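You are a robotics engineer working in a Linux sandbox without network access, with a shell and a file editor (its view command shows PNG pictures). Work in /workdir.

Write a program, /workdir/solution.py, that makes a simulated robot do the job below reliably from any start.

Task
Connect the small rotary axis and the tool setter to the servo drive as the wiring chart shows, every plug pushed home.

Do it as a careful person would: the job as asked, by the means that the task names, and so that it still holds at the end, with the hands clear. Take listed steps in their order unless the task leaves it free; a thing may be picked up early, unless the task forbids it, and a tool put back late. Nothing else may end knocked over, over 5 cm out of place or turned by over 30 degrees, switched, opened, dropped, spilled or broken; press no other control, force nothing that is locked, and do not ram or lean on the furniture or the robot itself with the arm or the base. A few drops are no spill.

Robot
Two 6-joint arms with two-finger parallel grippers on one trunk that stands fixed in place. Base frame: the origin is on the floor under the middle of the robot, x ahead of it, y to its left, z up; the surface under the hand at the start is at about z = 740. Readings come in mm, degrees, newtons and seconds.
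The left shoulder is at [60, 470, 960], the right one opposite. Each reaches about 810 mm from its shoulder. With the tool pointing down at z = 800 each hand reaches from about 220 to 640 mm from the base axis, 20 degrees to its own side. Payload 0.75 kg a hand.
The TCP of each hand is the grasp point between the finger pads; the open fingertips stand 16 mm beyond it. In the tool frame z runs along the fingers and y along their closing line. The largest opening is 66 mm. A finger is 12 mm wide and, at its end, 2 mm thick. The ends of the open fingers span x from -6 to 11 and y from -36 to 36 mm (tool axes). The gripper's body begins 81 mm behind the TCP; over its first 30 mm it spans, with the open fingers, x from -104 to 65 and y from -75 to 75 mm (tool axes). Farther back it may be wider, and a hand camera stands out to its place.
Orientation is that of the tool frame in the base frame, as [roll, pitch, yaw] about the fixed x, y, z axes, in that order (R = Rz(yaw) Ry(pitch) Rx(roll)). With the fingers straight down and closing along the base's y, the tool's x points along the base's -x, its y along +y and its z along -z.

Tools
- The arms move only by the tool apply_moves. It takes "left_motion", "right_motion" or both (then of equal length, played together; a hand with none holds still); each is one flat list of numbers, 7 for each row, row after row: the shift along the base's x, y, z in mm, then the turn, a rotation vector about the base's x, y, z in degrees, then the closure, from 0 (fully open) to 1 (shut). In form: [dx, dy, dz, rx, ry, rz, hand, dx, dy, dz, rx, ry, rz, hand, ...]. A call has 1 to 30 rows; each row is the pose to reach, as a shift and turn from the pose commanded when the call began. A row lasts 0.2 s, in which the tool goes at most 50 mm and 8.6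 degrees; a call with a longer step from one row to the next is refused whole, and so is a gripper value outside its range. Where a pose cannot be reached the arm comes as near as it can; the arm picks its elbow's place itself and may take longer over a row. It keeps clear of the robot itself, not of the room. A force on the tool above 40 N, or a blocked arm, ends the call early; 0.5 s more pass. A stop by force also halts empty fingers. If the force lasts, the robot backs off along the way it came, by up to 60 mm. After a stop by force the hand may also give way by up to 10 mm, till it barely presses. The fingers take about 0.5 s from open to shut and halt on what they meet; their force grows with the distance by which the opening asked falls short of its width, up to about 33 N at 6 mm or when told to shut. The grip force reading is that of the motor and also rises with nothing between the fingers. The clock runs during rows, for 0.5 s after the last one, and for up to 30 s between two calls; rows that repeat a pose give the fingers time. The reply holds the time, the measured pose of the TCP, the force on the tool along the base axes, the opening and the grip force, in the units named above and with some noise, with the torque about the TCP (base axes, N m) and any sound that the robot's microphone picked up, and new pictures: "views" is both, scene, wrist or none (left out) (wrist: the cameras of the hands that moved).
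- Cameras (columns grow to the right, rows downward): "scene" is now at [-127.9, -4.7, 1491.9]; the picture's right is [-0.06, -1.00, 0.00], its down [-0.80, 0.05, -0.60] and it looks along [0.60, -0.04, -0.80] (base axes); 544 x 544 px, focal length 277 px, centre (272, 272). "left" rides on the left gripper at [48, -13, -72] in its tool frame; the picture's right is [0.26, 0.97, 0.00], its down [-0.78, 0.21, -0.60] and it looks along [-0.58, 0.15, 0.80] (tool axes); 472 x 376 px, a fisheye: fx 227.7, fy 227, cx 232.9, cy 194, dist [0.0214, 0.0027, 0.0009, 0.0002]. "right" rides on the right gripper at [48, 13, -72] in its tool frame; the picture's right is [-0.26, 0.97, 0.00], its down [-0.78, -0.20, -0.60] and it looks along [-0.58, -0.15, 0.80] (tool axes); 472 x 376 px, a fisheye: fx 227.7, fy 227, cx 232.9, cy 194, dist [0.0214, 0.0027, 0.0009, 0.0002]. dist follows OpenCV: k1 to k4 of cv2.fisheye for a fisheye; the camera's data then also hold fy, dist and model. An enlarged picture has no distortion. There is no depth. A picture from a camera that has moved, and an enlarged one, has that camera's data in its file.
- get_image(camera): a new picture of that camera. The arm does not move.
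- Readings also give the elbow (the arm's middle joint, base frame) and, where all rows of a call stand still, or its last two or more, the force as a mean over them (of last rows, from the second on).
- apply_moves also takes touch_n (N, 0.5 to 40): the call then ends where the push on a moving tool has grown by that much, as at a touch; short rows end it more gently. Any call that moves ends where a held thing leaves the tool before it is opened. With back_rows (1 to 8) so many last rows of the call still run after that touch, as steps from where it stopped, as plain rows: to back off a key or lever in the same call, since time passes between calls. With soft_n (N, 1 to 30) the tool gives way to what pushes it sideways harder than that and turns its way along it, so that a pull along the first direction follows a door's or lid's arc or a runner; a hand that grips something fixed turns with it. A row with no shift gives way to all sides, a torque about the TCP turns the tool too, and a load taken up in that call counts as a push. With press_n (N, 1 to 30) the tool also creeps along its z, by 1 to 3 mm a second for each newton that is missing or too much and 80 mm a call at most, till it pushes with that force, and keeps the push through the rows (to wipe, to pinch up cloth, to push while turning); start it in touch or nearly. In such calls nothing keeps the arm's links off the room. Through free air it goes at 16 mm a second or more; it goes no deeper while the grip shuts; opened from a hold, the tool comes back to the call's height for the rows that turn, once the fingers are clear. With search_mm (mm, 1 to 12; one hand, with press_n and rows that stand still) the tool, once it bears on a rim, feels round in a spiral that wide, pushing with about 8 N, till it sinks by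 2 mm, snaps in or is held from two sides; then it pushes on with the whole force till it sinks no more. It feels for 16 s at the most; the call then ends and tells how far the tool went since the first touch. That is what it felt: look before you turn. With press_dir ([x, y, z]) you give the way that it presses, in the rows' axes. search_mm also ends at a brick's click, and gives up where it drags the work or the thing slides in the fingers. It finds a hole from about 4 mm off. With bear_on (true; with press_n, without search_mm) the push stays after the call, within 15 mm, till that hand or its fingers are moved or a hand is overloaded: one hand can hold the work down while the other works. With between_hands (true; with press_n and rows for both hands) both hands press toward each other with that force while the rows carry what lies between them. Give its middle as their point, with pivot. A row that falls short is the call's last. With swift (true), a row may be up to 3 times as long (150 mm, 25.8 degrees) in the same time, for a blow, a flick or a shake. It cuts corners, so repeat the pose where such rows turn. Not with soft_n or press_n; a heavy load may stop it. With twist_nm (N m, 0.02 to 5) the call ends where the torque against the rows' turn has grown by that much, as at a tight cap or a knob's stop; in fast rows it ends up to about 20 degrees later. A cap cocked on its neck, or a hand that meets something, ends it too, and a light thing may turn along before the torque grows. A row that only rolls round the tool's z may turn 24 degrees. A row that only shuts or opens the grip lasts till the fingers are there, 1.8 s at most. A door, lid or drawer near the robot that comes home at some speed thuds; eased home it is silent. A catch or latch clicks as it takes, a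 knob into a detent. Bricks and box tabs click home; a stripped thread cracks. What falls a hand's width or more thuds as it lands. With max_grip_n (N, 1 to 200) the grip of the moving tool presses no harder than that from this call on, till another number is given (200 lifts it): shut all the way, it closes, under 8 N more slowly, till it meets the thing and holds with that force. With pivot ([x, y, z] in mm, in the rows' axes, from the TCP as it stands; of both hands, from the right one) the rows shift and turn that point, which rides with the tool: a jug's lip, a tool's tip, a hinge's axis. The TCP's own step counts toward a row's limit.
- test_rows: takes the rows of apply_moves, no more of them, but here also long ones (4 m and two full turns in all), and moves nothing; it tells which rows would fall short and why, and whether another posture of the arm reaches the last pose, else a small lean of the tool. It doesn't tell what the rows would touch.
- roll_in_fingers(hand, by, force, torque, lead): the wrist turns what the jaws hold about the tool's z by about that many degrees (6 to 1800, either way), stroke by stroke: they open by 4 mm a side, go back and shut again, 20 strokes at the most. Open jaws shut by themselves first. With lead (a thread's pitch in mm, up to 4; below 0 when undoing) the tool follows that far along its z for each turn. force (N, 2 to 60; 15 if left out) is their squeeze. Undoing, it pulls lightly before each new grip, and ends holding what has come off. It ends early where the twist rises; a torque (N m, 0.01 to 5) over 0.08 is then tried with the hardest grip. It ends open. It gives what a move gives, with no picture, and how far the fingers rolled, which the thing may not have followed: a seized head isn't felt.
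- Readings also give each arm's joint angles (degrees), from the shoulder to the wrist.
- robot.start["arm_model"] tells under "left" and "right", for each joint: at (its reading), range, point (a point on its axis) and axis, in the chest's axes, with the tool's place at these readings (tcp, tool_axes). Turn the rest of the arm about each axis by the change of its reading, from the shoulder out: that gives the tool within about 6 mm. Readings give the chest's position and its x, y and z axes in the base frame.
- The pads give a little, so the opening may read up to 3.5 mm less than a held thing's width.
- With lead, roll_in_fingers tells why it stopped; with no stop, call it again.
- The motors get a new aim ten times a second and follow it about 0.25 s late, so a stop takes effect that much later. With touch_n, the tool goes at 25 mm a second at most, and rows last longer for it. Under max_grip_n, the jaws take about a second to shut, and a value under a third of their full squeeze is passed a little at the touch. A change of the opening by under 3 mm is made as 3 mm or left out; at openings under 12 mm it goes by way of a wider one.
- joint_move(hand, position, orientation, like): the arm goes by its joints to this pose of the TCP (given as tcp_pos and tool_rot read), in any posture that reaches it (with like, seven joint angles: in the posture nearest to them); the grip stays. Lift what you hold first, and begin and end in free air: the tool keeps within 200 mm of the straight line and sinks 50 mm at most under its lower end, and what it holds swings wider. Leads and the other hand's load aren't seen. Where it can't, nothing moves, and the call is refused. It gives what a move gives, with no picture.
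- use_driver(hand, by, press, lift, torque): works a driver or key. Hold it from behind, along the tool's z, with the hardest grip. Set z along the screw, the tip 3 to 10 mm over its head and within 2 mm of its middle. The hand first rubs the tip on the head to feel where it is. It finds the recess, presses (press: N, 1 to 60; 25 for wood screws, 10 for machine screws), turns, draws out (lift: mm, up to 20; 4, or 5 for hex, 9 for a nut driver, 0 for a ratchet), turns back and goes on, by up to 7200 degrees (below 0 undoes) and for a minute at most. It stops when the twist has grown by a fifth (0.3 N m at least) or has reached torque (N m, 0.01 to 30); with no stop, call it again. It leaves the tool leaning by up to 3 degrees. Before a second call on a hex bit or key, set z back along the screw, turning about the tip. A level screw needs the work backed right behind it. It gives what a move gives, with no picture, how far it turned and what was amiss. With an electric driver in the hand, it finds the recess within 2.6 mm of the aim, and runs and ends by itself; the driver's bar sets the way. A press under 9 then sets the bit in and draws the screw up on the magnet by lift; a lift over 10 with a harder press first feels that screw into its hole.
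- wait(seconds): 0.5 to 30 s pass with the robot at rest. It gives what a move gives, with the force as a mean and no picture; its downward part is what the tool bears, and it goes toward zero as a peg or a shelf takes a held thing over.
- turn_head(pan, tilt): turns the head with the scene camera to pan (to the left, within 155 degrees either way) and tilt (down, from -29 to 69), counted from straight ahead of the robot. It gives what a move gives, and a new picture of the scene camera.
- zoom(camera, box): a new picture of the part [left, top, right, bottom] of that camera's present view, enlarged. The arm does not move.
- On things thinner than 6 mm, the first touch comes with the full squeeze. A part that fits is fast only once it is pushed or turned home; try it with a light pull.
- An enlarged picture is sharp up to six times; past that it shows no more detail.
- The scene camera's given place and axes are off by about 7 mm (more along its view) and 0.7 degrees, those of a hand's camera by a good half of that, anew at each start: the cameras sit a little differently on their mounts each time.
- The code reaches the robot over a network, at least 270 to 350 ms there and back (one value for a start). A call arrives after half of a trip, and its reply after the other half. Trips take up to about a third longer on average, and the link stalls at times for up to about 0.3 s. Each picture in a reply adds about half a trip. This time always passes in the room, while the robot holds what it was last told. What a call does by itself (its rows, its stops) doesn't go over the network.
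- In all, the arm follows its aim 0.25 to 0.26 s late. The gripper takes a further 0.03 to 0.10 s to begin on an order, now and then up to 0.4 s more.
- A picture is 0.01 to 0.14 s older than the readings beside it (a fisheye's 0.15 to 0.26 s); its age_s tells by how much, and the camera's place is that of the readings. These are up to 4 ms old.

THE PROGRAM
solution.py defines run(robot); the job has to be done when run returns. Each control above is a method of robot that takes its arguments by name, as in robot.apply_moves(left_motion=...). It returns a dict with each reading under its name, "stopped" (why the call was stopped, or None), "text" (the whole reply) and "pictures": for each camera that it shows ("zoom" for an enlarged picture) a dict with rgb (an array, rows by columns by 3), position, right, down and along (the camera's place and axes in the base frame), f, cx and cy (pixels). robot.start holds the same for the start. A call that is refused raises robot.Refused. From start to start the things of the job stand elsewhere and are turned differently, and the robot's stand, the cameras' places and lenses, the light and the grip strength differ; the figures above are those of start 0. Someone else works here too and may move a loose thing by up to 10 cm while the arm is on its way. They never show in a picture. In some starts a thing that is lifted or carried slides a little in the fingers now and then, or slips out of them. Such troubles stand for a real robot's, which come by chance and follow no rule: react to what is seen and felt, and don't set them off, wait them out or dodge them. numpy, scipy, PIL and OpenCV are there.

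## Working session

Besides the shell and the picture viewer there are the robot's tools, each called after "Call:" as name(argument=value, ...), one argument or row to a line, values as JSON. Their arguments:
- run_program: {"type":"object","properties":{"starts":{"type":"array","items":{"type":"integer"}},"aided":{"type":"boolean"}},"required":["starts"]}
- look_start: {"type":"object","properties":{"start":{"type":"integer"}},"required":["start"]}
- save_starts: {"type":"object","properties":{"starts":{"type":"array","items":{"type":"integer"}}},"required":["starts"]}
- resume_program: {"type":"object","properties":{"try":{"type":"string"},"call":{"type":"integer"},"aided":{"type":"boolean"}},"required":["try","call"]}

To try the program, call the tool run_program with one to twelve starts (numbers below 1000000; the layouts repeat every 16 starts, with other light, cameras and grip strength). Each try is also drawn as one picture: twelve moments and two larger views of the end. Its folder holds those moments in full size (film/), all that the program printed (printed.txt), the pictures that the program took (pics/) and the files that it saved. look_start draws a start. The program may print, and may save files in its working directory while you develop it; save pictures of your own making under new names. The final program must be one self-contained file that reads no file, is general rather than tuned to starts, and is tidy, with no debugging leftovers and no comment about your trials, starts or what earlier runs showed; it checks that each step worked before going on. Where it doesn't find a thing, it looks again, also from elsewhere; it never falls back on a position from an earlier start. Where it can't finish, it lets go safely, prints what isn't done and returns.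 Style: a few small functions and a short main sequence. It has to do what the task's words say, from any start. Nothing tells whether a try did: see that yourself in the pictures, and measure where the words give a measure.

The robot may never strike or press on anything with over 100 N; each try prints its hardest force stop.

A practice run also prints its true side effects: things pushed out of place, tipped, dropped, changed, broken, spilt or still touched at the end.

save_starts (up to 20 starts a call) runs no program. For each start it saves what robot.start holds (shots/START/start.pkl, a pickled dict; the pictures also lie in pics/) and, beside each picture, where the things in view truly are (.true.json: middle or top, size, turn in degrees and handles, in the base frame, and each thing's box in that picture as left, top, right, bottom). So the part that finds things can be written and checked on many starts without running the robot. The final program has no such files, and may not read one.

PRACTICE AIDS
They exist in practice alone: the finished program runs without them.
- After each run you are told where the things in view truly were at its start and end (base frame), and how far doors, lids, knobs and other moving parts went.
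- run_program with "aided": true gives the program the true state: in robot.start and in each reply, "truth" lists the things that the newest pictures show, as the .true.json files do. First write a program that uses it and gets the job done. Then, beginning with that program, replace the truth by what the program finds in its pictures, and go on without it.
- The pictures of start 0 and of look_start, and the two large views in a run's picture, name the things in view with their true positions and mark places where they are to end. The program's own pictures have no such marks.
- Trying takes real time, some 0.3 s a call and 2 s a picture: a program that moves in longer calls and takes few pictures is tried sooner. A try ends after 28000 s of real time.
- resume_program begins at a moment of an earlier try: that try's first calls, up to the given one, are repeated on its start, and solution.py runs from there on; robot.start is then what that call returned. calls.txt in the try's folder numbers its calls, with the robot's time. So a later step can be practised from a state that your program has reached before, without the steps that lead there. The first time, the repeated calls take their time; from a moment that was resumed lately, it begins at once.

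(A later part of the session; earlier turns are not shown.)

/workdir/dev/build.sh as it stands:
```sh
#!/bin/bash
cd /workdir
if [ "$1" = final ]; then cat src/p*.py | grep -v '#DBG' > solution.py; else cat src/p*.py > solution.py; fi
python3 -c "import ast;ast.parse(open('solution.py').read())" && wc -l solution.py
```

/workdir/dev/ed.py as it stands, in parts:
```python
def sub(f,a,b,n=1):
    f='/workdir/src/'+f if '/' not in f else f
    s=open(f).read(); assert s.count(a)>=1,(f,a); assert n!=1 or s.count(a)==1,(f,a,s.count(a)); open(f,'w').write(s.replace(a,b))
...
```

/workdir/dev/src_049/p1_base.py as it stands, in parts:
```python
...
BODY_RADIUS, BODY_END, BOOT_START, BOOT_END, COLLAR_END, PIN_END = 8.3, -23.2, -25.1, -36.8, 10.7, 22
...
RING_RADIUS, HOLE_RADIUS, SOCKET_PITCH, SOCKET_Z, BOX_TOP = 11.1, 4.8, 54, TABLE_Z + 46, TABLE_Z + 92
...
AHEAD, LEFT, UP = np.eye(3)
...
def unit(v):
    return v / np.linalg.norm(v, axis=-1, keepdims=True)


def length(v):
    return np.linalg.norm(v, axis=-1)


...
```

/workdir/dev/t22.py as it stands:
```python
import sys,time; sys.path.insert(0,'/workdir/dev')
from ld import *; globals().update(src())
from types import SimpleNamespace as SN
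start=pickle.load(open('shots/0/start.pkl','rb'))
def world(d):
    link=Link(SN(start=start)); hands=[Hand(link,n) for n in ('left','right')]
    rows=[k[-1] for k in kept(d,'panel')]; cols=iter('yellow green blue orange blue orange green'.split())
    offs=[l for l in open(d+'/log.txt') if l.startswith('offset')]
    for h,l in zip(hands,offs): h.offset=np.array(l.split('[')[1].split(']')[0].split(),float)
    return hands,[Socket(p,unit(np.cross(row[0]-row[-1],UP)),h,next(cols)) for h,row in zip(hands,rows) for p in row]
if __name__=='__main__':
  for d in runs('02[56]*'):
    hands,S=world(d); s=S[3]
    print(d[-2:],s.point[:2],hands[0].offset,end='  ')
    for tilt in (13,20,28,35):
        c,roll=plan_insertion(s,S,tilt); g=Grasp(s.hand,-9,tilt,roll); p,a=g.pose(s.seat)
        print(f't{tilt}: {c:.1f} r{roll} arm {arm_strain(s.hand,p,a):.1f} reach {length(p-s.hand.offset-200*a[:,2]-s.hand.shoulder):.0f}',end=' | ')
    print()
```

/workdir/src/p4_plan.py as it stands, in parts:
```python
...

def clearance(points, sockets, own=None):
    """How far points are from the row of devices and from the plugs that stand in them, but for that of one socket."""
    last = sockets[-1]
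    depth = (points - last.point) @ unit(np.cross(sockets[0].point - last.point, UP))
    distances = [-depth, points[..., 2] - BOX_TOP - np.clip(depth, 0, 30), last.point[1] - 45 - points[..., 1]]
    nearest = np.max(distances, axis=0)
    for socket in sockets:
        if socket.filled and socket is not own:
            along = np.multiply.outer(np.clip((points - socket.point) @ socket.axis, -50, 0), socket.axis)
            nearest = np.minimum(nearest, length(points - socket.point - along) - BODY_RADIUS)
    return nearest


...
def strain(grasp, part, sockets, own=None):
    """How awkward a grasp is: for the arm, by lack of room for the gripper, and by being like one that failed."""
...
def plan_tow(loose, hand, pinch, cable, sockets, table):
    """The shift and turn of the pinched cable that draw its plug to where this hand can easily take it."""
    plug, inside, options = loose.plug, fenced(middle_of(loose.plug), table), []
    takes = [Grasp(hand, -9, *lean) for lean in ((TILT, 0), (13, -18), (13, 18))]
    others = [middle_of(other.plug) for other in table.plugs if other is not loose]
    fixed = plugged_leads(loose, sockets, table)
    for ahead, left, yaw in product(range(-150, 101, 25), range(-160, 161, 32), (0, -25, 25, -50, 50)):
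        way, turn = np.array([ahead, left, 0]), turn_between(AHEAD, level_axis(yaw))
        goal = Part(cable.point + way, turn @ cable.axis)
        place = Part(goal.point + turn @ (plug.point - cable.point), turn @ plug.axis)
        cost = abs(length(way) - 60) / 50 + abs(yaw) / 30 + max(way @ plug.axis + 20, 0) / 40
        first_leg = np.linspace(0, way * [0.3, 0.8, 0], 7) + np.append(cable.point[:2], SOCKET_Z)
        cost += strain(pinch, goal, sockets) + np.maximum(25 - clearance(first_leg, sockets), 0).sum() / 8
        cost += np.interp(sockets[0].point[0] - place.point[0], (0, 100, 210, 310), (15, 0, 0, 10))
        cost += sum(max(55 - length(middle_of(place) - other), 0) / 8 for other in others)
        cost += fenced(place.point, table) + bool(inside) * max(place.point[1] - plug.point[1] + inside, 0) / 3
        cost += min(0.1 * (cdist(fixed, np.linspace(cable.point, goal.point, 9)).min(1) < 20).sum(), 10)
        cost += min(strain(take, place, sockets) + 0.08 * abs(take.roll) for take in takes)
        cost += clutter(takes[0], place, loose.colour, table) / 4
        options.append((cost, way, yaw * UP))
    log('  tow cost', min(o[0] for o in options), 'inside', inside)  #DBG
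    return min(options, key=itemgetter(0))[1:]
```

```bash
cd /workdir && cat src/p5_act.py
```

```text
# ---------------------------------------------------------------- handling one plug

def see_plug(hand, colour, guess, within, box=CLOSE_UP):
    view = hand.look(box)
    plug = fit_plug(view, colour, guess, within)
    if plug is None:
        raise Setback(f'the {colour} plug is not where it was')
    return plug, view


def see_held_plug(hand, colour):
    """Checks that the last move went through, and looks how the plug now sits in the fingers."""
    if hand.gap < 3:
        raise Setback(f'the {colour} plug slipped out of the fingers')
    plug, view = see_plug(hand, colour, hand.absolute(hand.held), 10)
    hand.held = hand.relative(plug)
    return plug, view


def travel(ways):
    """Carries held plugs: each hand goes its way, given as a shift and a turn."""
    link = next(iter(ways)).link
    link.move(ways, step=20)
    if link.reading['stopped'] or any(length(hand.force) > 20 for hand in ways):
        raise Setback('a plug was not carried freely: ' + (link.reading['stopped'] or 'its lead pulls'))


def reach_for(grasp, part):
    """Brings the open fingers over a part; the grasp counts as failed till it has worked."""
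    hand = grasp.hand
    hand.opening = grasp.opening
    position, axes = grasp.pose(part)
    hand.failed.append((position, axes))
    for way in ([-40, 0, 110], [-22, 0, 50]):
        hand.go(position + way, axes)
        if hand.link.reading['stopped'] or length(position + way - hand.position) > 50:
            raise Setback(f'the {hand.name} hand did not get there')


def descend(hand, position, axes):
    """Comes down between whatever lies beside the fingers; over the table, till they bear lightly on it."""
    down = unit(across(axes[:, 2], np.cross(UP, axes[:, 1]) / length(axes[:2, 1])))
    for height in (20, 12):
        hand.go(position - height * down, axes)
        if hand.link.reading['stopped'] or length(hand.force) > 18:
            raise Setback(f'something is in the way of the {hand.name} hand')
    hand.go(position + 12 * on_table(position - 15 * UP) * down, axes, step=3, touch_n=12)


def shut(hand, least):
    """Shuts in two stages; on the table, a rolled hand sinks as its lower finger comes in."""
    sink = min(20 * abs(hand.axes[2, 1]), 6) * on_table(hand.position - 15 * UP)
    for opening in (hand.opening - 9, 0):
        hand.opening = opening
        hand.move(-sink * UP)
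    if not least < hand.gap < 18:
        raise Setback(f'the {hand.name} hand did not get a grip')


def pick(grasp, socket, plug):
    """Steers the fingers round a socket's plug by the hand's camera and shuts them."""
    hand, colour = grasp.hand, socket.colour
    reach_for(grasp, plug)
    plug, _ = see_plug(hand, colour, plug, 35, WIDE)
    for slack in (1, 1, 1.3):
        position, axes = grasp.pose(plug)
        hand.go(position + [-12, 0, 30], axes)
        plug, _ = see_plug(hand, colour, plug, 10, WIDE)
        descend(hand, grasp.pose(plug)[0], axes)
        plug, _ = see_plug(hand, colour, plug, 10)
        miss = (grasp.pose(plug)[0] - hand.position) @ hand.axes
        log('  miss', miss)  #DBG
        if (abs(miss + [0, 0, 2]) < np.array([4, 5, 5.5]) * slack).all():
            break
        hand.move([-10, 0, 75])
    else:
        raise Setback(f'the fingers did not get round the {colour} plug')
    point, axis = hand.relative(plug)
    hand.held = Part(point * [1, 0, 1], axis)
    shut(hand, 10)
    plug, view = see_held_plug(hand, colour)
    log('  gripped', hand.held.point + (PAD - hand.held.point) @ hand.held.axis * hand.held.axis, hand.held.axis * 100, hand.gap)  #DBG
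    socket.buried = covered(view, plug)
    if socket.buried:
        raise Setback(f'another lead lies over the {colour} plug')
    hand.failed.pop()


def let_go(hand, way):
    hand.held = None
    hand.open_to(29)
    hand.move(way)


def see_cable(hand, colour, guess, within, sockets):
    view = hand.look(WIDE)
    cable = cable_near(trace_lead([view], colour, sockets), guess, within)
    log('  cable', f'#{view.number}', *((cable.point, yaw_of(cable.axis)) if cable else ())); keep('cable', view, cable or guess)  #DBG
    if cable is None or cable.axis @ guess.axis < 0.8:
        raise Setback(f'the {colour} cable is not where it was')
    return cable


def drag(hand, way, turn):
    """Draws a pinched cable in short moves and yields once it pulls: it may be caught on a plug that is in."""
    count = int(length(way) / 7) + 1
    for _ in range(count):
        hand.move(way / count, turn / count, step=7)
        if length(hand.force[:2]) > 9:
            log('PULLS')  #DBG
            hand.move(-2 * way / count)
            return False
    return True


def tow(loose, taker, sockets, table, hands):
    """Pinches a plug's cable and draws the plug along the table to where a hand can take it better."""
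    grasp, cable = plan_pinch(loose, sockets, table, hands)
    hand, (way, turn) = grasp.hand, plan_tow(loose, taker, grasp, cable, sockets, table)
    log('TOW', loose.colour, loose.plug.point, hand.name, 'at', cable.point, yaw_of(cable.axis), 'tilt', grasp.tilt, 'roll', grasp.roll, 'by', way, turn[2])  #DBG
    reach_for(grasp, cable)
    cable = see_cable(hand, loose.colour, cable, 30, sockets)
    position, axes = grasp.pose(cable)
    hand.go(position + [-12, 0, 30], axes)
    descend(hand, grasp.pose(see_cable(hand, loose.colour, cable, 12, sockets))[0], axes)
    shut(hand, 0.7)
    hand.move(way * [0.15, 0, 0] + 35 * UP, step=10)
    if hand.gap < 0.7:
        raise Setback(f'the {loose.colour} cable slipped out of the fingers')
    if drag(hand, way * [0.15, 0.8, 0], np.zeros(3)) and drag(hand, way * [0.7, 0.2, 0], turn):
        hand.failed.pop()
    hand.move(-40 * UP, step=5, touch_n=12)
    let_go(hand, 100 * UP)


def aim(socket, sockets):
    """Checks how the plug sits in the fingers, and gives the hand's pose for it just before its socket."""
    hand = socket.hand
    see_held_plug(hand, socket.colour)
    tilt, along = np.degrees(np.arcsin(hand.held.axis[2])), (PAD - hand.held.point) @ hand.held.axis
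    if not (8 < tilt < 42 and -20 < along < 1 and (hand.held.point + along * hand.held.axis)[2] < 16):
        raise Setback(f'the {socket.colour} plug has moved too far in the fingers')
    axes = attitude(socket.axis, tilt, plan_insertion(socket, sockets, along, tilt)[1])
    log('  held', along, tilt, 'depth', (hand.held.point + along * hand.held.axis)[2], 'roll', plan_insertion(socket, sockets, along, tilt)[1], 'gap', hand.gap, hand.read('gripper_force'))  #DBG
    return socket.point - PIN_END * socket.axis - axes @ hand.held.point, axes


def lift_lead(lead, sockets):
    """Brings the ends of a lead before their sockets together, so that none swings free; the second one waits aside."""
    rooms = {socket.hand: socket.point[0] - socket.hand.position[0] for socket in lead}
    travel({hand: ([np.interp(room, (60, 160), (-35, 10)), 0, 95], np.zeros(3)) for hand, room in rooms.items()})
    ways = {}
    for socket, aside in zip(lead, (0, 290)):
        position, axes = aim(socket, sockets)
        position += (lead[0].point - socket.point) * LEFT + [-95, aside, 40]
        ways[socket.hand] = socket.hand.way_to(position, axes)
    travel(ways)


def approach(socket, sockets):
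    """Brings the held plug before its socket from above and behind, over the plugs that are in already."""
    position, axes = aim(socket, sockets)
    for distance, height in ((80, 40), (62, 14), (48, 3)):
        travel({socket.hand: socket.hand.way_to(position - distance * socket.axis + height * UP, axes)})


def sight_ring(socket):
    """Finds the ring beyond the held plug, edging aside while the finger under the camera hides much of it."""
    hand = socket.hand
    for least in (0.72, 0.72, 0.65, 0.55):
        plug, view = see_held_plug(hand, socket.colour)
        ring = fit_ring(view, Part(socket.point, socket.axis), plug, least)
        if ring:
            return ring
        hand.move(3 * socket.axis - 7 * hand.side * LEFT, step=5)
    raise Setback(f'the socket for the {socket.colour} plug was not seen')


def advance(hand, shift, turn, axis):
    """A step toward a socket. One that goes far aside reverses joints, so a run-up takes up their play again."""
    if length(across(shift, axis)) + 2 * length(turn) > 0.7 * shift @ axis:
        run_up = 30 * axis - 6 * UP
        hand.move(shift - run_up, turn, step=10)
        log('  run-up', shift)  #DBG
        shift, turn = run_up, np.zeros(3)
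    hand.move(shift, turn, step=5)


def line_up(socket, rise):
    """Steers the pin to just before the hole, and gives the ring."""
    hand, ring = socket.hand, sight_ring(socket)
    for distance in (37, 28, 20, 12, 5):
        plug, view = see_held_plug(hand, socket.colour)
        seen = fit_ring(view, ring, plug, 0.7) if distance >= 20 else None
        ring = seen or fit_ring(view, ring, plug, 0.3, in_plane=True) or ring
        upright = turn_between(ring.axis, socket.axis)   # the wrist is not quite turned as it reads
        turn = turn_between(plug.axis, ring.axis) if distance > 10 else np.eye(3)
        tip = hand.position + turn @ (plug.point + PIN_END * plug.axis - hand.position)
        log('  tip-ring', upright @ (plug.point + PIN_END * plug.axis - ring.point), 'angle', np.degrees(upright @ plug.axis - socket.axis)[1:])  #DBG
        goal = hand.position + upright @ (ring.point - tip) - distance * socket.axis + rise * UP
        advance(hand, goal - hand.position, turn_vector(turn), socket.axis)
    log('  final miss', goal - hand.position)  #DBG
    return ring if length(across(goal - hand.position, socket.axis)) < 3 else None


def push_home(socket, ring):
    """Feels the pin into the hole, then pushes, keeping the plug straight, till it clicks or stands firm deep in."""
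    hand, firm = socket.hand, 0
    hand.link.clicked = False
    first, most, step = hand.position, 0, -1  #DBG
    hand.move((0, 0, 0), press_n=10, press_dir=socket.axis.tolist(), search_mm=4)
    for _ in range(26):
        step += 1  #DBG
        plug, view = see_held_plug(hand, socket.colour)
        pin, lever = plug.point + PIN_END * plug.axis - ring.point, PIN_END - (PAD - hand.held.point) @ hand.held.axis
        push = -hand.force @ socket.axis
        firm += push > 22 and distance_to_ring(view, plug) < SEATED + 0.6
        log('  push', step, distance_to_ring(view, plug), 'pin', pin, 'e', across(lever * plug.axis, ring.axis)[1:], 'lever', lever); most = max(most, -hand.force[0])  #DBG
        astray = length(across(pin, ring.axis)) > 6 or lever < PIN_END - 1
        if hand.link.clicked or firm > 3 or astray or snagged(view, plug, socket.colour):
            break
        hand.move(hand.lead_for(np.clip(27 - push, -2, 2.5) * socket.axis) + 0.8 * across(lever * plug.axis, ring.axis))
        if hand.link.reading['stopped']:
            break
    log('PUSH', socket.colour, hand.name, 'clicked', hand.link.clicked, 'steps', step, 'travel', (hand.position - first) @ socket.axis, 'most', most, 'pin', pin, 'lever', lever)  #DBG
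    hand.relax()
    return hand.link.clicked or firm > 3


def back_off(socket):
    """Draws the held plug straight out, harder if it does not come, and then up and away."""
    hand, start = socket.hand, socket.hand.position
    hand.move(-25 * socket.axis, step=10)
    if (start - hand.position) @ socket.axis < 8:
        hand.move(hand.lead_for(-10 * socket.axis), step=5)
    hand.move(-50 * socket.axis + 50 * UP, step=10)


def plug_in(socket, sockets):
    """Puts the held plug home and lets go of it. The pin is aimed a little high: one that lands low slides off."""
    hand = socket.hand
    for rise in (0.8, 3, 1.5):
        approach(socket, sockets)
        ring = line_up(socket, rise)
        if ring and push_home(socket, ring):
            socket.filled = True
            let_go(hand, -55 * hand.axes[:, 2] + 10 * UP)
            return inspect(socket)
        back_off(socket)
    raise Setback(f'the {socket.colour} plug did not go home')


def inspect(socket):
    """Looks from where the hand is whether the socket holds its plug, and whether that is home. Gives the plug."""
    view = socket.hand.look(WIDE)
    plug = fit_plug(view, socket.colour, socket.seat, 20)
    socket.filled = plug is not None
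    socket.home = socket.filled and distance_to_ring(view, plug) < SEATED + 2.5
    log('INSPECT', socket.colour, socket.hand.name, socket.home, plug and distance_to_ring(view, plug))  #DBG
    return plug


def check_socket(socket, sockets):
    """Has a close look at a socket in doubt; a plug that stands in it but is not home is drawn out and put in anew."""
    hand, grasp = socket.hand, Grasp(socket.hand, -9, TILT, plan_insertion(socket, sockets)[1])
    log('CHECK', socket.colour, hand.name)  #DBG
    position, axes = grasp.pose(socket.seat)
    hand.opening = 40
    for height in (45, 10):
        hand.go(position - 50 * axes[:, 2] + height * UP, axes)
    plug = inspect(socket)
    socket.home &= not socket.proud
    if socket.filled and not socket.home:
        socket.tries += 1
        pick(grasp, socket, plug)
        socket.filled, socket.redone = False, True
        back_off(socket)
        plug_in(socket, sockets)
    hand.park()


# ---------------------------------------------------------------- the job

def look_round(head, hands, sockets):
    """With the hands out of the way, notes which sockets are filled and gives pictures of the table."""
    for hand in hands:
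        hand.park()
    middle = np.mean([socket.point for socket in sockets], axis=0)
    views = [head.look(np.array([middle[0] - 140, middle[1] + y, TABLE_Z]), 220) for y in (-240, 30, 300)]
    for view in views: keep('table', view)  #DBG
    look_over_sockets(views, sockets)
    return views


def look_with_hands(hands):
    """Pictures of the table from above, for a plug that the scene camera does not show well."""
    views = []
    for hand in hands:
        for y in (400, 230, 60):
            hand.go(np.array([330, hand.side * y, TABLE_Z + 190]), attitude(AHEAD, -10))
            views.append(hand.look(WIDE))
            keep('table', views[-1])  #DBG
        hand.park()
    return views


def ends_of(lead, table):
    """The loose plugs of a lead, from right to left like its sockets."""
    ends = [loose for loose in table.plugs if loose.colour == lead[0].colour]
    return sorted(ends, key=lambda loose: loose.plug.point[1])


def well_seen(lead, table):
    return sum(loose.score > 0.7 for loose in ends_of(lead, table)) == len(lead)


def hidden_end(colour, sockets, table):
    """Where a plug must lie that does not show: beyond the stretch of its cable that is farthest from its socket."""
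    trace = table.traces[colour]
    fixed = max((socket for socket in sockets if socket.colour == colour), key=lambda socket: socket.filled)
    for tip in sorted(trace, key=lambda point: -length(point - fixed.point)):
        stretch = cable_near(trace, Part(tip, tip - trace[length(trace - tip) < 25].mean(0)), 3)
        if stretch:
            return Loose(colour, Part(stretch.point - BOOT_END * stretch.axis, stretch.axis), 0)
    raise Setback(f'the {colour} lead was not found')


def hindrance(lead, sockets, table):
    """How much the lead, once in, would lie over the other loose plugs and narrow the room at the other sockets."""
    right, left = lead[0].point, lead[-1].point
    points = [loose.plug.point for loose in table.plugs if loose.colour != lead[0].colour]
    covering = sum(max(1 - (right[0] - x) / 250, 0) * max(1 - max(right[1] - y, y - left[1], 0) / 80, 0)
                   for x, y, _ in points)
    after = [replace(socket, filled=True) if socket in lead else socket for socket in sockets]
    narrowing = [plan_insertion(socket, after)[0] - plan_insertion(socket, sockets)[0]
                 for socket in after if not socket.filled]
    return covering + sum(narrowing)


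def next_lead(sockets, table):
    """Of the leads whose ends show: one with a single loose end, else one fenced in, else the handiest on top."""
    def rank(lead):
        ends, own = ends_of(lead, table), table.traces[lead[0].colour]
        others = [table.traces[other[0].colour] for other in leads if other is not lead]
        free = not any(fenced(middle_of(loose.plug), table) for loose in ends)
        under = sum(lies_under(own, other) > lies_under(other, own) for other in others)
        return len(ends) < len(lead), len(lead), free, under, hindrance(lead, sockets, table)

    leads = open_leads(sockets)
    log('  rank', *[f'{lead[0].colour} {np.array(rank(lead))}' for lead in leads])  #DBG
    return min(leads, key=rank)


def in_the_way(lead, sockets, table):
    """The loose plugs of other leads, each with its socket, that would lie right under the plugs of this one."""
    pairs = [pair for other in open_leads(sockets) if other != lead for pair in zip(other, ends_of(other, table))]
    return [(socket, loose) for socket, loose in pairs
            if socket.tries < 2 and min(length(middle_of(loose.plug) - own.seat.point) for own in lead) < 100]


def work_on(lead, sockets, table, hands):
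    """Draws a plug that is out of sight, in the way or awkward to take to a better place, or else plugs the lead in."""
    ends = ends_of(lead, table)
    if not ends:
        log('  hidden end')  #DBG
        return tow(hidden_end(lead[0].colour, sockets, table), lead[0].hand, sockets, table, hands)
    if len(ends) < len(lead):
        lead = [min(lead, key=lambda socket: length(socket.point - ends[0].plug.point))]
    for socket, loose in in_the_way(lead, sockets, table) if len(lead) > 1 else []:
        socket.tries += 1
        log('  in the way')  #DBG
        return tow(loose, socket.hand, sockets, table, hands)
    plans = [plan_grasp(loose, socket, sockets, table) for socket, loose in zip(lead, ends)]
    log('  cost', [round(float(cost), 1) for cost, _ in plans])  #DBG
    for socket, loose, (cost, grasp) in zip(lead, ends, plans):
        if socket.buried or cost > 3.5 + socket.tries:
            socket.buried = False
            return tow(loose, socket.hand, sockets, table, hands)
    for socket, loose, (_, grasp) in zip(lead, ends, plans):
        log('PLUG', loose.colour, loose.plug.point, grasp.hand.name, 'along', grasp.along, 'tilt', grasp.tilt, 'roll', grasp.roll)  #DBG
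        pick(grasp, socket, loose.plug)
    lift_lead(lead, sockets)
    for socket in lead:
        plug_in(socket, sockets)
        socket.hand.park()


def open_leads(sockets):
    """The empty sockets that are still worth a try, lead by lead, each from right to left."""
    leads = [[socket for socket in sockets[::-1] if socket.colour == colour and not socket.filled] for colour in HUES]
    return [lead for lead in leads if lead and max(socket.tries for socket in lead) < MOST_TRIES]


def in_doubt(sockets):
    return [socket for socket in sockets if socket.filled and not socket.home and socket.tries < MOST_TRIES]


def take_step(head, hands, sockets):
    """Settles the sockets in doubt and works on one lead. Tells whether there was anything left to do."""
    views = look_round(head, hands, sockets)
    for socket in in_doubt(sockets):
        check_socket(socket, sockets)
    if not open_leads(sockets):
        return bool(in_doubt(sockets))
    table = read_table(views, sockets, head.plugs)
    lead = next_lead(sockets, table)
    for socket in lead:
        socket.tries += 1
    if not well_seen(lead, table):
        table = table._replace(plugs=read_table(views + look_with_hands(hands), sockets, head.plugs).plugs)
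    head.plugs = [loose for loose in table.plugs if loose.score > 0.7]
    work_on(lead, sockets, table, hands)
    return True


def free_hand(hand, sockets):
    """After a setback: lays down what the hand still holds, well before the sockets, and lifts it clear."""
    ahead = sockets[0].axis
    if hand.held and hand.gap > 3 and not on_table(hand.position):
        hand.move(-max(130 - (sockets[0].point - hand.position) @ ahead, 0) * ahead, step=10)
        plug = hand.absolute(hand.held)
        axes = turn_between(plug.axis, unit(across(plug.axis, UP))) @ hand.axes
        position = np.append(plug.point[:2], TABLE_Z + BODY_RADIUS) - axes @ hand.held.point
        hand.go(position + 42 * UP, axes, step=20)
        with suppress(Setback):
            descend(hand, position, axes)
    if hand.held or hand.position[2] < BOX_TOP + 30:
        let_go(hand, 100 * UP - 20 * ahead)


def find_sockets(head, hands):
    for aside in (0, 8, -25, 25):
        try:
            return survey(head, hands, aside)
        except Setback as setback:
            print(setback)
            log('SETBACK', setback)  #DBG
    return []


def report(sockets):
    if not sockets:
        return 'Not done: nothing is plugged in.'
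    left = [f'socket {k} from the left ({socket.colour})' for k, socket in enumerate(sockets, 1) if not socket.home]
    return 'Not done: ' + ', '.join(left) if left else 'All seven plugs are home.'


def run(robot):
    link = Link(robot)
    head, hands = Head(link), [Hand(link, 'left'), Hand(link, 'right')]
    sockets = find_sockets(head, hands)
    for _ in range(MOST_STEPS if sockets else 0):
        try:
            if not take_step(head, hands, sockets):
                break
        except (Setback, robot.Refused) as setback:
            print(setback)
            log('SETBACK', setback)  #DBG
            for hand in hands:
                free_hand(hand, sockets)
    for hand in hands:
        hand.park()
    print(report(sockets))
_run = run  #DBG
def run(robot):  #DBG
    try: _run(robot)  #DBG
    except Exception: log('CRASH', traceback.format_exc()); print(traceback.format_exc())  #DBG
    finally: open('log.txt', 'w').write('\n'.join(LOG) + '\n'); pickle.dump(KEPT, open('out.pkl', 'wb'))  #DBG
```

```bash
cd /workdir && cat src/p1_base.py; cat dev/t102.py
```

```text
"""Wires the rotary axis and the tool setter to the servo drive as the wiring chart shows.

Lengths are in mm, angles in degrees and forces in N.
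"""
from collections import namedtuple
from contextlib import suppress
from dataclasses import dataclass, replace
from itertools import product
from operator import itemgetter

import cv2
import numpy as np
from scipy.optimize import least_squares, linear_sum_assignment
from scipy.spatial.distance import cdist
from scipy.spatial.transform import Rotation
import pickle, traceback  #DBG
np.set_printoptions(precision=1, suppress=True, linewidth=200)  #DBG
LOG, KEPT, ZOOMS = [], [], [0]  #DBG
def log(*a): LOG.append(' '.join(f'{x:.2f}' if isinstance(x, (float, np.floating)) else str(x) for x in a))  #DBG
def keep(name, view, *a): KEPT.append((name, view.number, view.position, *[tuple(x) if isinstance(x, tuple) else x for x in a]))  #DBG

TABLE_Z = 740
# A plug is measured along its axis from where the coloured body meets the metal collar.
BODY_RADIUS, BODY_END, BOOT_START, BOOT_END, COLLAR_END, PIN_END = 8.3, -23.2, -25.1, -36.8, 10.7, 22
CABLE_RADIUS = 2.5
TABLE_MARGINS = 305, 110   # from the last socket to the table's near edge and to its right edge
SEATED = 11.7   # from the body of a plug that is home to the ring of its socket
RING_RADIUS, HOLE_RADIUS, SOCKET_PITCH, SOCKET_Z, BOX_TOP = 11.1, 4.8, 54, TABLE_Z + 46, TABLE_Z + 92
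# For each lead's colour: its range of hue with the least saturation, and a mix of channels in which it stands out.
HUES = {'yellow': (36, 75, 0.44), 'green': (95, 150, 0.36), 'blue': (203, 245, 0.33), 'orange': (5, 36, 0.55)}
TINTS = {'yellow': (.5, .5, -1), 'green': (-.3, 1, -.7), 'blue': (0, -1, 1), 'orange': (1, -.6, -.4)}
AHEAD, LEFT, UP = np.eye(3)
FULL_OPENING, WRIST_TO_TCP, ARM_LINK = 66, 200, 303
BEAM_FRONT, BEAM_TOP = 183, 842   # the robot's own beam, with the room that the arms leave round it
MOST_TRIES, MOST_STEPS = 12, 40
TILT = 25   # how far the fingers lean back from upright, along a plug that they hold
PAD = np.array([3.3, 0, 8.5])   # where the fingers hold a plug, in tool axes
CLOSE_UP, WIDE, WIDEST = [133, 65, 333, 265], [103, 0, 363, 260], [83, 0, 383, 300]   # parts of a hand camera's picture

Part = namedtuple('Part', 'point axis')   # a plug, socket or stretch of cable; the axis points the way a plug goes in
Loose = namedtuple('Loose', 'colour plug score')
Table = namedtuple('Table', 'plugs traces loops')


class Setback(Exception):
    """A step did not work."""


# ---------------------------------------------------------------- geometry

def unit(v):
    return v / np.linalg.norm(v, axis=-1, keepdims=True)


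def length(v):
    return np.linalg.norm(v, axis=-1)


def across(v, axis):
    return v - np.multiply.outer(v @ axis, axis)


def on_table(point):
    return point[2] < TABLE_Z + 30


def level_axis(yaw):
    return np.array([np.cos(np.radians(yaw)), np.sin(np.radians(yaw)), 0])


def yaw_of(axis):
    return np.degrees(np.arctan2(axis[1], axis[0]))


def turn_between(a, b):
    """The smallest rotation that takes direction a to direction b."""
    normal = np.cross(a, b)
    return Rotation.from_rotvec(unit(normal + 1e-12) * np.arctan2(length(normal), a @ b)).as_matrix()


def turn_vector(matrix):
    return Rotation.from_matrix(matrix).as_rotvec(degrees=True)


def attitude(axis, tilt, roll=0):
    """Tool axes for fingers that point down, close across the axis, lean along it by tilt and round it by roll."""
    side = unit(np.cross(UP, axis))
    lean = Rotation.from_euler('XY', [roll, 180 - tilt], degrees=True).as_matrix()
    return np.column_stack([axis, side, np.cross(axis, side)]) @ lean


# ---------------------------------------------------------------- cameras and hands

class View:
    """A picture with its camera, whose given place is corrected by a shift."""

    def __init__(self, picture, shift=0):
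        self.rgb, self.focal = picture['rgb'], picture['f']
        self.position = np.array(picture['position']) + shift
        self.centre = np.array([picture['cx'], picture['cy']])
        self.axes = Rotation.from_matrix([picture['right'], picture['down'], picture['along']]).as_matrix()
        self.number = ZOOMS[0]  #DBG

    def project(self, points):
        local = (points - self.position) @ self.axes.T
        return self.centre + self.focal * local[..., :2] / local[..., 2:]

    def scale(self, point):
        """Pixels to the mm at this point."""
        return self.focal / ((point - self.position) @ self.axes[2])

    def at_scale(self, pixel, scale):
        return self.position + ((pixel - self.centre) @ self.axes[:2] + self.focal * self.axes[2]) / scale

    def at_height(self, pixel, z):
        ray = self.at_scale(pixel, 1) - self.position
        return self.position + ray * (z - self.position[2]) / ray[..., 2:]


class Link:
    """Talks to the robot and keeps its newest readings."""

    def __init__(self, robot):
        self.robot, self.reading, self.clicked = robot, robot.start, False

    def listen(self, reply):
        self.clicked |= any(sound in reply['text'] for sound in ('snap', 'click'))
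        return reply

    def zoom(self, camera, box, shift=0):
        ZOOMS[0] += 1  #DBG
        return View(self.listen(self.robot.zoom(camera=camera, box=box))['pictures']['zoom'], shift)

    def move(self, moves, step=30, **options):
        """Shifts the commanded pose of each hand along a line and turns it by a rotation vector."""
        count = max(max(length(shift) / step, length(turn) / 7) for shift, turn in moves.values())
        for hand, (shift, turn) in moves.items():
            rows = np.linspace(0, [*shift, *turn, 0], int(min(count, 29)) + 2)[1:]
            rows[:, 6] = 1 - hand.opening / FULL_OPENING
            options[hand.name + '_motion'] = rows.ravel().tolist()
        self.reading = self.listen(self.robot.apply_moves(**options))
        text = self.reading['text'].split('\n')  #DBG
        for hand, (shift, turn) in moves.items(): log('   ', hand.name[0], text[0], 'by', np.array(shift, float), np.array(turn, float), 'p', hand.position, 'F', hand.force, 'gap', hand.gap, hand.read('gripper_force'), *[l[:90] for l in text if not l.startswith(('t:', 'left', 'right', 'chest', 'head', 'stops so'))])  #DBG


class Head:
    def __init__(self, link):
        self.link, self.whole = link, None
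        self.plugs = []   # the loose plugs as they last lay

    def turn(self, pan):
        self.whole = View(self.link.robot.turn_head(pan=pan, tilt=50)['pictures']['scene'])

    def look(self, point, radius):
        """An enlarged picture of what lies round this point."""
        half = radius * self.whole.scale(point)
        middle = np.clip(self.whole.project(point), half, len(self.whole.rgb) - half)
        return self.link.zoom('scene', [round(v) for v in (*middle - half, *middle + half)])


class Hand:
    """An arm with its gripper and camera. Its offset brings its readings into line with the scene camera."""

    def __init__(self, link, name):
        self.link, self.name, self.side = link, name, 1 if name == 'left' else -1
        self.shoulder = np.add(link.robot.start['chest position'], link.robot.start['arm_model'][name]['point'][1])
        self.opening, self.offset, self.camera_shift = FULL_OPENING, np.zeros(3), np.zeros(3)
        self.held = None   # the plug between the fingers, in tool axes
        self.failed = []   # the poses of grasps that did not work

    position = property(lambda self: self.read('tcp_pos') + self.offset)
    axes = property(lambda self: Rotation.from_euler('xyz', self.read('tool_rot'), degrees=True).as_matrix())
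    force = property(lambda self: np.array(self.read('ft_force')))
    gap = property(lambda self: self.read('finger_gap'))

    def read(self, name):
        return self.link.reading[f'{self.name}_{name}']

    def move(self, shift, turn=(0, 0, 0), **options):
        self.link.move({self: (shift, turn)}, **options)

    def way_to(self, position, axes):
        return position - self.position, turn_vector(axes @ self.axes.T)

    def go(self, position, axes, **options):
        """Moves by as much as the measured pose is off this one."""
        self.move(*self.way_to(position, axes), **options)

    def open_to(self, opening):
        self.opening = opening
        self.move((0, 0, 0))

    def lead_for(self, force):
        """How far the command must lie beyond a level push: the arm gives most round its first joint."""
        arm = across(self.position - self.shoulder, UP)
        outward = force @ unit(arm)
        return outward * (0.4 * unit(arm) + 0.3 * UP) + 2 * (length(arm) / 650) ** 2 * (force - outward * unit(arm))

    def relax(self):
        """Takes back the level push that the command still holds."""
        for _ in range(3):
            if length(self.force[:2]) > 8:
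                self.move(0.6 * self.lead_for(across(self.force, UP)))

    def park(self):
        """Goes up and aside, out of the scene camera's way."""
        place, robot = self.shoulder + [220, 0, 100], self.link.robot
        if length(place - self.position) > 60:
            self.go(place, attitude(AHEAD, 0), step=40)
        if length(place - self.position) > 60:
            log('JOINT_MOVE', self.name)  #DBG
            with suppress(robot.Refused):
                self.link.reading = robot.joint_move(hand=self.name, position=place.tolist(), orientation=[180, 0, 180],
                                                     like=robot.start[self.name + '_joint angles'])

    def look(self, box):
        return self.link.zoom(self.name, box, self.offset + self.axes @ self.camera_shift)

    def relative(self, part):
        return Part((part.point - self.position) @ self.axes, part.axis @ self.axes)

    def absolute(self, part):
        return Part(self.position + self.axes @ part.point, self.axes @ part.axis)


@dataclass(eq=False)
class Socket:
    point: np.ndarray
    axis: np.ndarray
    hand: Hand
    colour: str
    filled: bool = False   # a plug may stand in it
    home: bool = False
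    proud: bool = False   # the scene camera shows its plug standing out
    redone: bool = False   # its plug has been drawn out and put in anew
    buried: bool = False   # its plug lies under another lead
    tries: int = 0

    @property
    def seat(self):
        return Part(self.point - SEATED * self.axis, self.axis)


import sys,re; sys.path.insert(0,'/workdir/dev')
from t22 import *
from multiprocessing import Pool
def one(d):
    L=open(d+'/log.txt').read().split('\n'); res=[]
    if not any(l.startswith('TOW') for l in L): return []
    hands,S=world(d); R=None; n=-1
    for l in L:
        if l.startswith('  sockets'): n+=1; sc=np.array(re.findall(r'\[(.*?)\]',l)[0].split(),float)
        if l.startswith('TOW'):
            for s,x in zip(S,sc): s.filled=x>60
            p,at,way=[np.array(x.split(),float) for x in re.findall(r'\[(.*?)\]',l)[:3]]
            leg=np.linspace(0, way * [0.3, 0.8, 0], 7) + np.append(at[:2], SOCKET_Z); pen=np.maximum(25 - clearance(leg, S), 0).sum() / 8
            if pen==0: res.append((0,)); continue
            if R is None: V=[k[1] for k in kept(d,'table') if k[1].position[2]>1300]; R=[V[i:i+3] for i in range(0,len(V),3)]
            t=read_table(R[n],S,[]); col=l.split()[1]
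            c=[x for x in t.plugs if x.colour==col and length(x.plug.point-p)<10]
            if not c: continue
            lead=[s for s in S[::-1] if s.colour==col and not s.filled]; taker=dict(zip([id(e) for e in ends_of(lead,t)],lead))[id(c[0])].hand
            yaw,tilt,roll=map(float,re.search(r'\] (\S+) tilt (\S+) roll (\S+)',l).groups())
            g=Grasp(hands[' right at' in l],0,tilt,roll,CABLE_RADIUS)
            w,turn=plan_tow(c[0],taker,g,Part(at,level_axis(yaw)),S,t)
            res.append((d[-12:],col,p[:2],'at',at[:2],'panel',round(S[0].point[0]),'pen',round(pen,1),'old',way[:2],l.split()[-1],'new',w[:2],turn[2],NS['LOG'][-1]))
    return res
if __name__=='__main__':
    D=sum((runs(p+'_start*') for p in sys.argv[1:]),[])
    with Pool(2) as p: res=sum(p.map(one,D),[])
    print(len(res))
    for r in res:
        if len(r)>2: print(*r)
```

```bash
cd /workdir && cp src/p4_plan.py dev/p4_leg_all.py && python3 - <<'EOF'
import sys; sys.path.insert(0,'dev')
from ed import *
P='src/p4_plan.py'
sub(P,'''def clearance(points, sockets, own=None):
    """How far points are from the row of devices and from the plugs that stand in them, but for that of one socket."""
    last = sockets[-1]
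    depth = (points - last.point) @ unit(np.cross(sockets[0].point - last.point, UP))
    distances = [-depth, points[..., 2] - BOX_TOP - np.clip(depth, 0, 30), last.point[1] - 45 - points[..., 1]]
    nearest = np.max(distances, axis=0)
    for socket in sockets:
        if socket.filled and socket is not own:
            along = np.multiply.outer(np.clip((points - socket.point) @ socket.axis, -50, 0), socket.axis)
            nearest = np.minimum(nearest, length(points - socket.point - along) - BODY_RADIUS)
    return nearest
''','''def off_plug(points, socket):
    """How far points are from the plug that stands in a socket."""
    along = np.multiply.outer(np.clip((points - socket.point) @ socket.axis, -50, 0), socket.axis)
    return length(points - socket.point - along) - BODY_RADIUS


def clearance(points, sockets, own=None):
    """How far points are from the row of devices and from the plugs that stand in them, but for that of one socket."""
    last = sockets[-1]
    depth = (points - last.point) @ unit(np.cross(sockets[0].point - last.point, UP))
    distances = [-depth, points[..., 2] - BOX_TOP - np.clip(depth, 0, 30), last.point[1] - 45 - points[..., 1]]
    off_plugs = [off_plug(points, socket) for socket in sockets if socket.filled and socket is not own]
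    return np.min([np.max(distances, axis=0), *off_plugs], axis=0)
''')
sub(P,'''        cost = abs(length(way) - 60) / 50 + abs(yaw) / 30 + max(way @ plug.axis + 20, 0) / 40
        first_leg = np.linspace(0, way * [0.3, 0.8, 0], 7) + np.append(cable.point[:2], SOCKET_Z)
        cost += strain(pinch, goal, sockets) + np.maximum(25 - clearance(first_leg, sockets), 0).sum() / 8
''','''        first_leg = np.linspace(0, way * [0.3, 0.8, 0], 7) + np.append(cable.point[:2], SOCKET_Z)
        cost = abs(length(way) - 60) / 50 + abs(yaw) / 30 + max(way @ plug.axis + 20, 0) / 40
        cost += strain(pinch, goal, sockets)
        cost += sum(np.maximum(25 - off_plug(first_leg, socket), 0).sum() / 8 for socket in sockets if socket.filled)
''')
sub('dev/t102.py','pen=np.maximum(25 - clearance(leg, S), 0).sum() / 8','pen=sum(np.maximum(25 - off_plug(leg, s), 0).sum() / 8 for s in S if s.filled)')
EOF
dev/build.sh && ls runs | sed 's/_start.*//' | sort -u | tail -15 | tr '\n' ' ' && time timeout 560 python3 dev/t102.py 036 037 038 039 040 043 044 045 047 048
```

```text
1368 solution.py
035 036 037 038 039 040 041 042 043 044 045 046 047 048 049 multiprocessing.pool.RemoteTraceback: 
"""
Traceback (most recent call last):
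  File "/workdir/dev/t102.py", line 5, in one
    L=open(d+'/log.txt').read().split('\n'); res=[]
      ~~~~^^^^^^^^^^^^^^
FileNotFoundError: [Errno 2] No such file or directory: '/workdir/runs/044_start185/log.txt'
"""

The above exception was the direct cause of the following exception:

Traceback (most recent call last):
  File "/workdir/dev/t102.py", line 27, in <module>
    with Pool(2) as p: res=sum(p.map(one,D),[])
                               ~~~~~^^^^^^^
FileNotFoundError: [Errno 2] No such file or directory: '/workdir/runs/044_start185/log.txt'

real	0m25.218s
user	0m43.422s
sys	0m2.509s
```

```bash
cd /workdir && sed -i "s#D=sum((runs(p+'_start\*') for p in sys.argv\[1:\]),\[\])#import os; D=[d for d in sum((runs(p+'_start*') for p in sys.argv[1:]),[]) if os.path.exists(d+'/log.txt')]#" dev/t102.py && time timeout 560 python3 dev/t102.py 036 037 038 039 040 043 045 047 048
```

```text
210
/037_start96 blue [470.1 -12.7] at [459.7 -97.9] panel 501 pen 2.8 old [-150.    0.] -50.00 new [-150    0] -50.0   tow cost 19.85 inside 0
/037_start96 blue [462.3 -17.7] at [ 439.  -100.4] panel 501 pen 0.2 old [-125.    0.] -50.00 new [-125   32] 0.0   tow cost 14.92 inside 0
038_start121 blue [397.7 233.7] at [418.5 136.5] panel 497 pen 0.6 old [-50. -32.] 0.00 new [-50 -32] 0.0   tow cost 0.64 inside 0
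038_start122 blue [459.7 271.4] at [454.5 213.7] panel 511 pen 2.0 old [-50. -96.] 0.00 new [-50 -96] 0.0   tow cost 3.13 inside 68.04
/039_start85 blue [469.4 175.4] at [464.7 131.7] panel 513 pen 2.4 old [-75. -64.] 0.00 new [-75 -64] 0.0   tow cost 4.18 inside 54.01
040_start151 green [480.4 139.3] at [462.2  55.4] panel 512 pen 0.6 old [-100.  -96.] 0.00 new [-100  -96] 0.0   tow cost 4.68 inside 88.08
040_start154 blue [445.8 261.3] at [434.9 190.1] panel 493 pen 0.1 old [-75. -96.] 0.00 new [-75 -96] 0.0   tow cost 1.30 inside 68.78
040_start159 green [481.  301.1] at [510.4 191.7] panel 561 pen 8.8 old [-50. -96.] 0.00 new [-150  -64] -50.0   tow cost 14.00 inside 81.33
043_start176 blue [473.8 159. ] at [463.6  87.8] panel 511 pen 3.1 old [-75. -96.] 0.00 new [-75 -96] 0.0   tow cost 6.40 inside 89.73
043_start183 green [475.8 127.4] at [467.4  42.2] panel 507 pen 0.2 old [-150.  -64.] -50.00 new [-150  -64] -50.0   tow cost 4.65 inside 88.24
/047_start96 blue [462.  144.8] at [461.6  58.7] panel 501 pen 0.4 old [-150.  -64.] -50.00 new [-150  -64] -50.0   tow cost 5.93 inside 87.32
/048_start82 blue [409.9 217.5] at [419.1 174.2] panel 452 pen 0.8 old [-75. -64.] 0.00 new [-75 -64] 0.0   tow cost 1.74 inside 45.75
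real	0m22.096s
user	0m41.057s
sys	0m2.377s
```

```bash
cd /workdir && dev/build.sh final && grep -c 'DBG\|log(\|keep(\|open(' solution.py; awk 'length>120' solution.py | wc -l; python3 -m pyflakes solution.py 2>&1 | head; cp solution.py dev/final_050.py; rm -rf dev/src_050; cp -r src dev/src_050; ls runs | sed 's/.*_start//' | sed 's/_.*//' | sort -n | uniq | tail -5 | tr '\n' ' '
```

```text
1314 solution.py
0
0
python3.13: No module named pyflakes
192 193 194 195 196 
```

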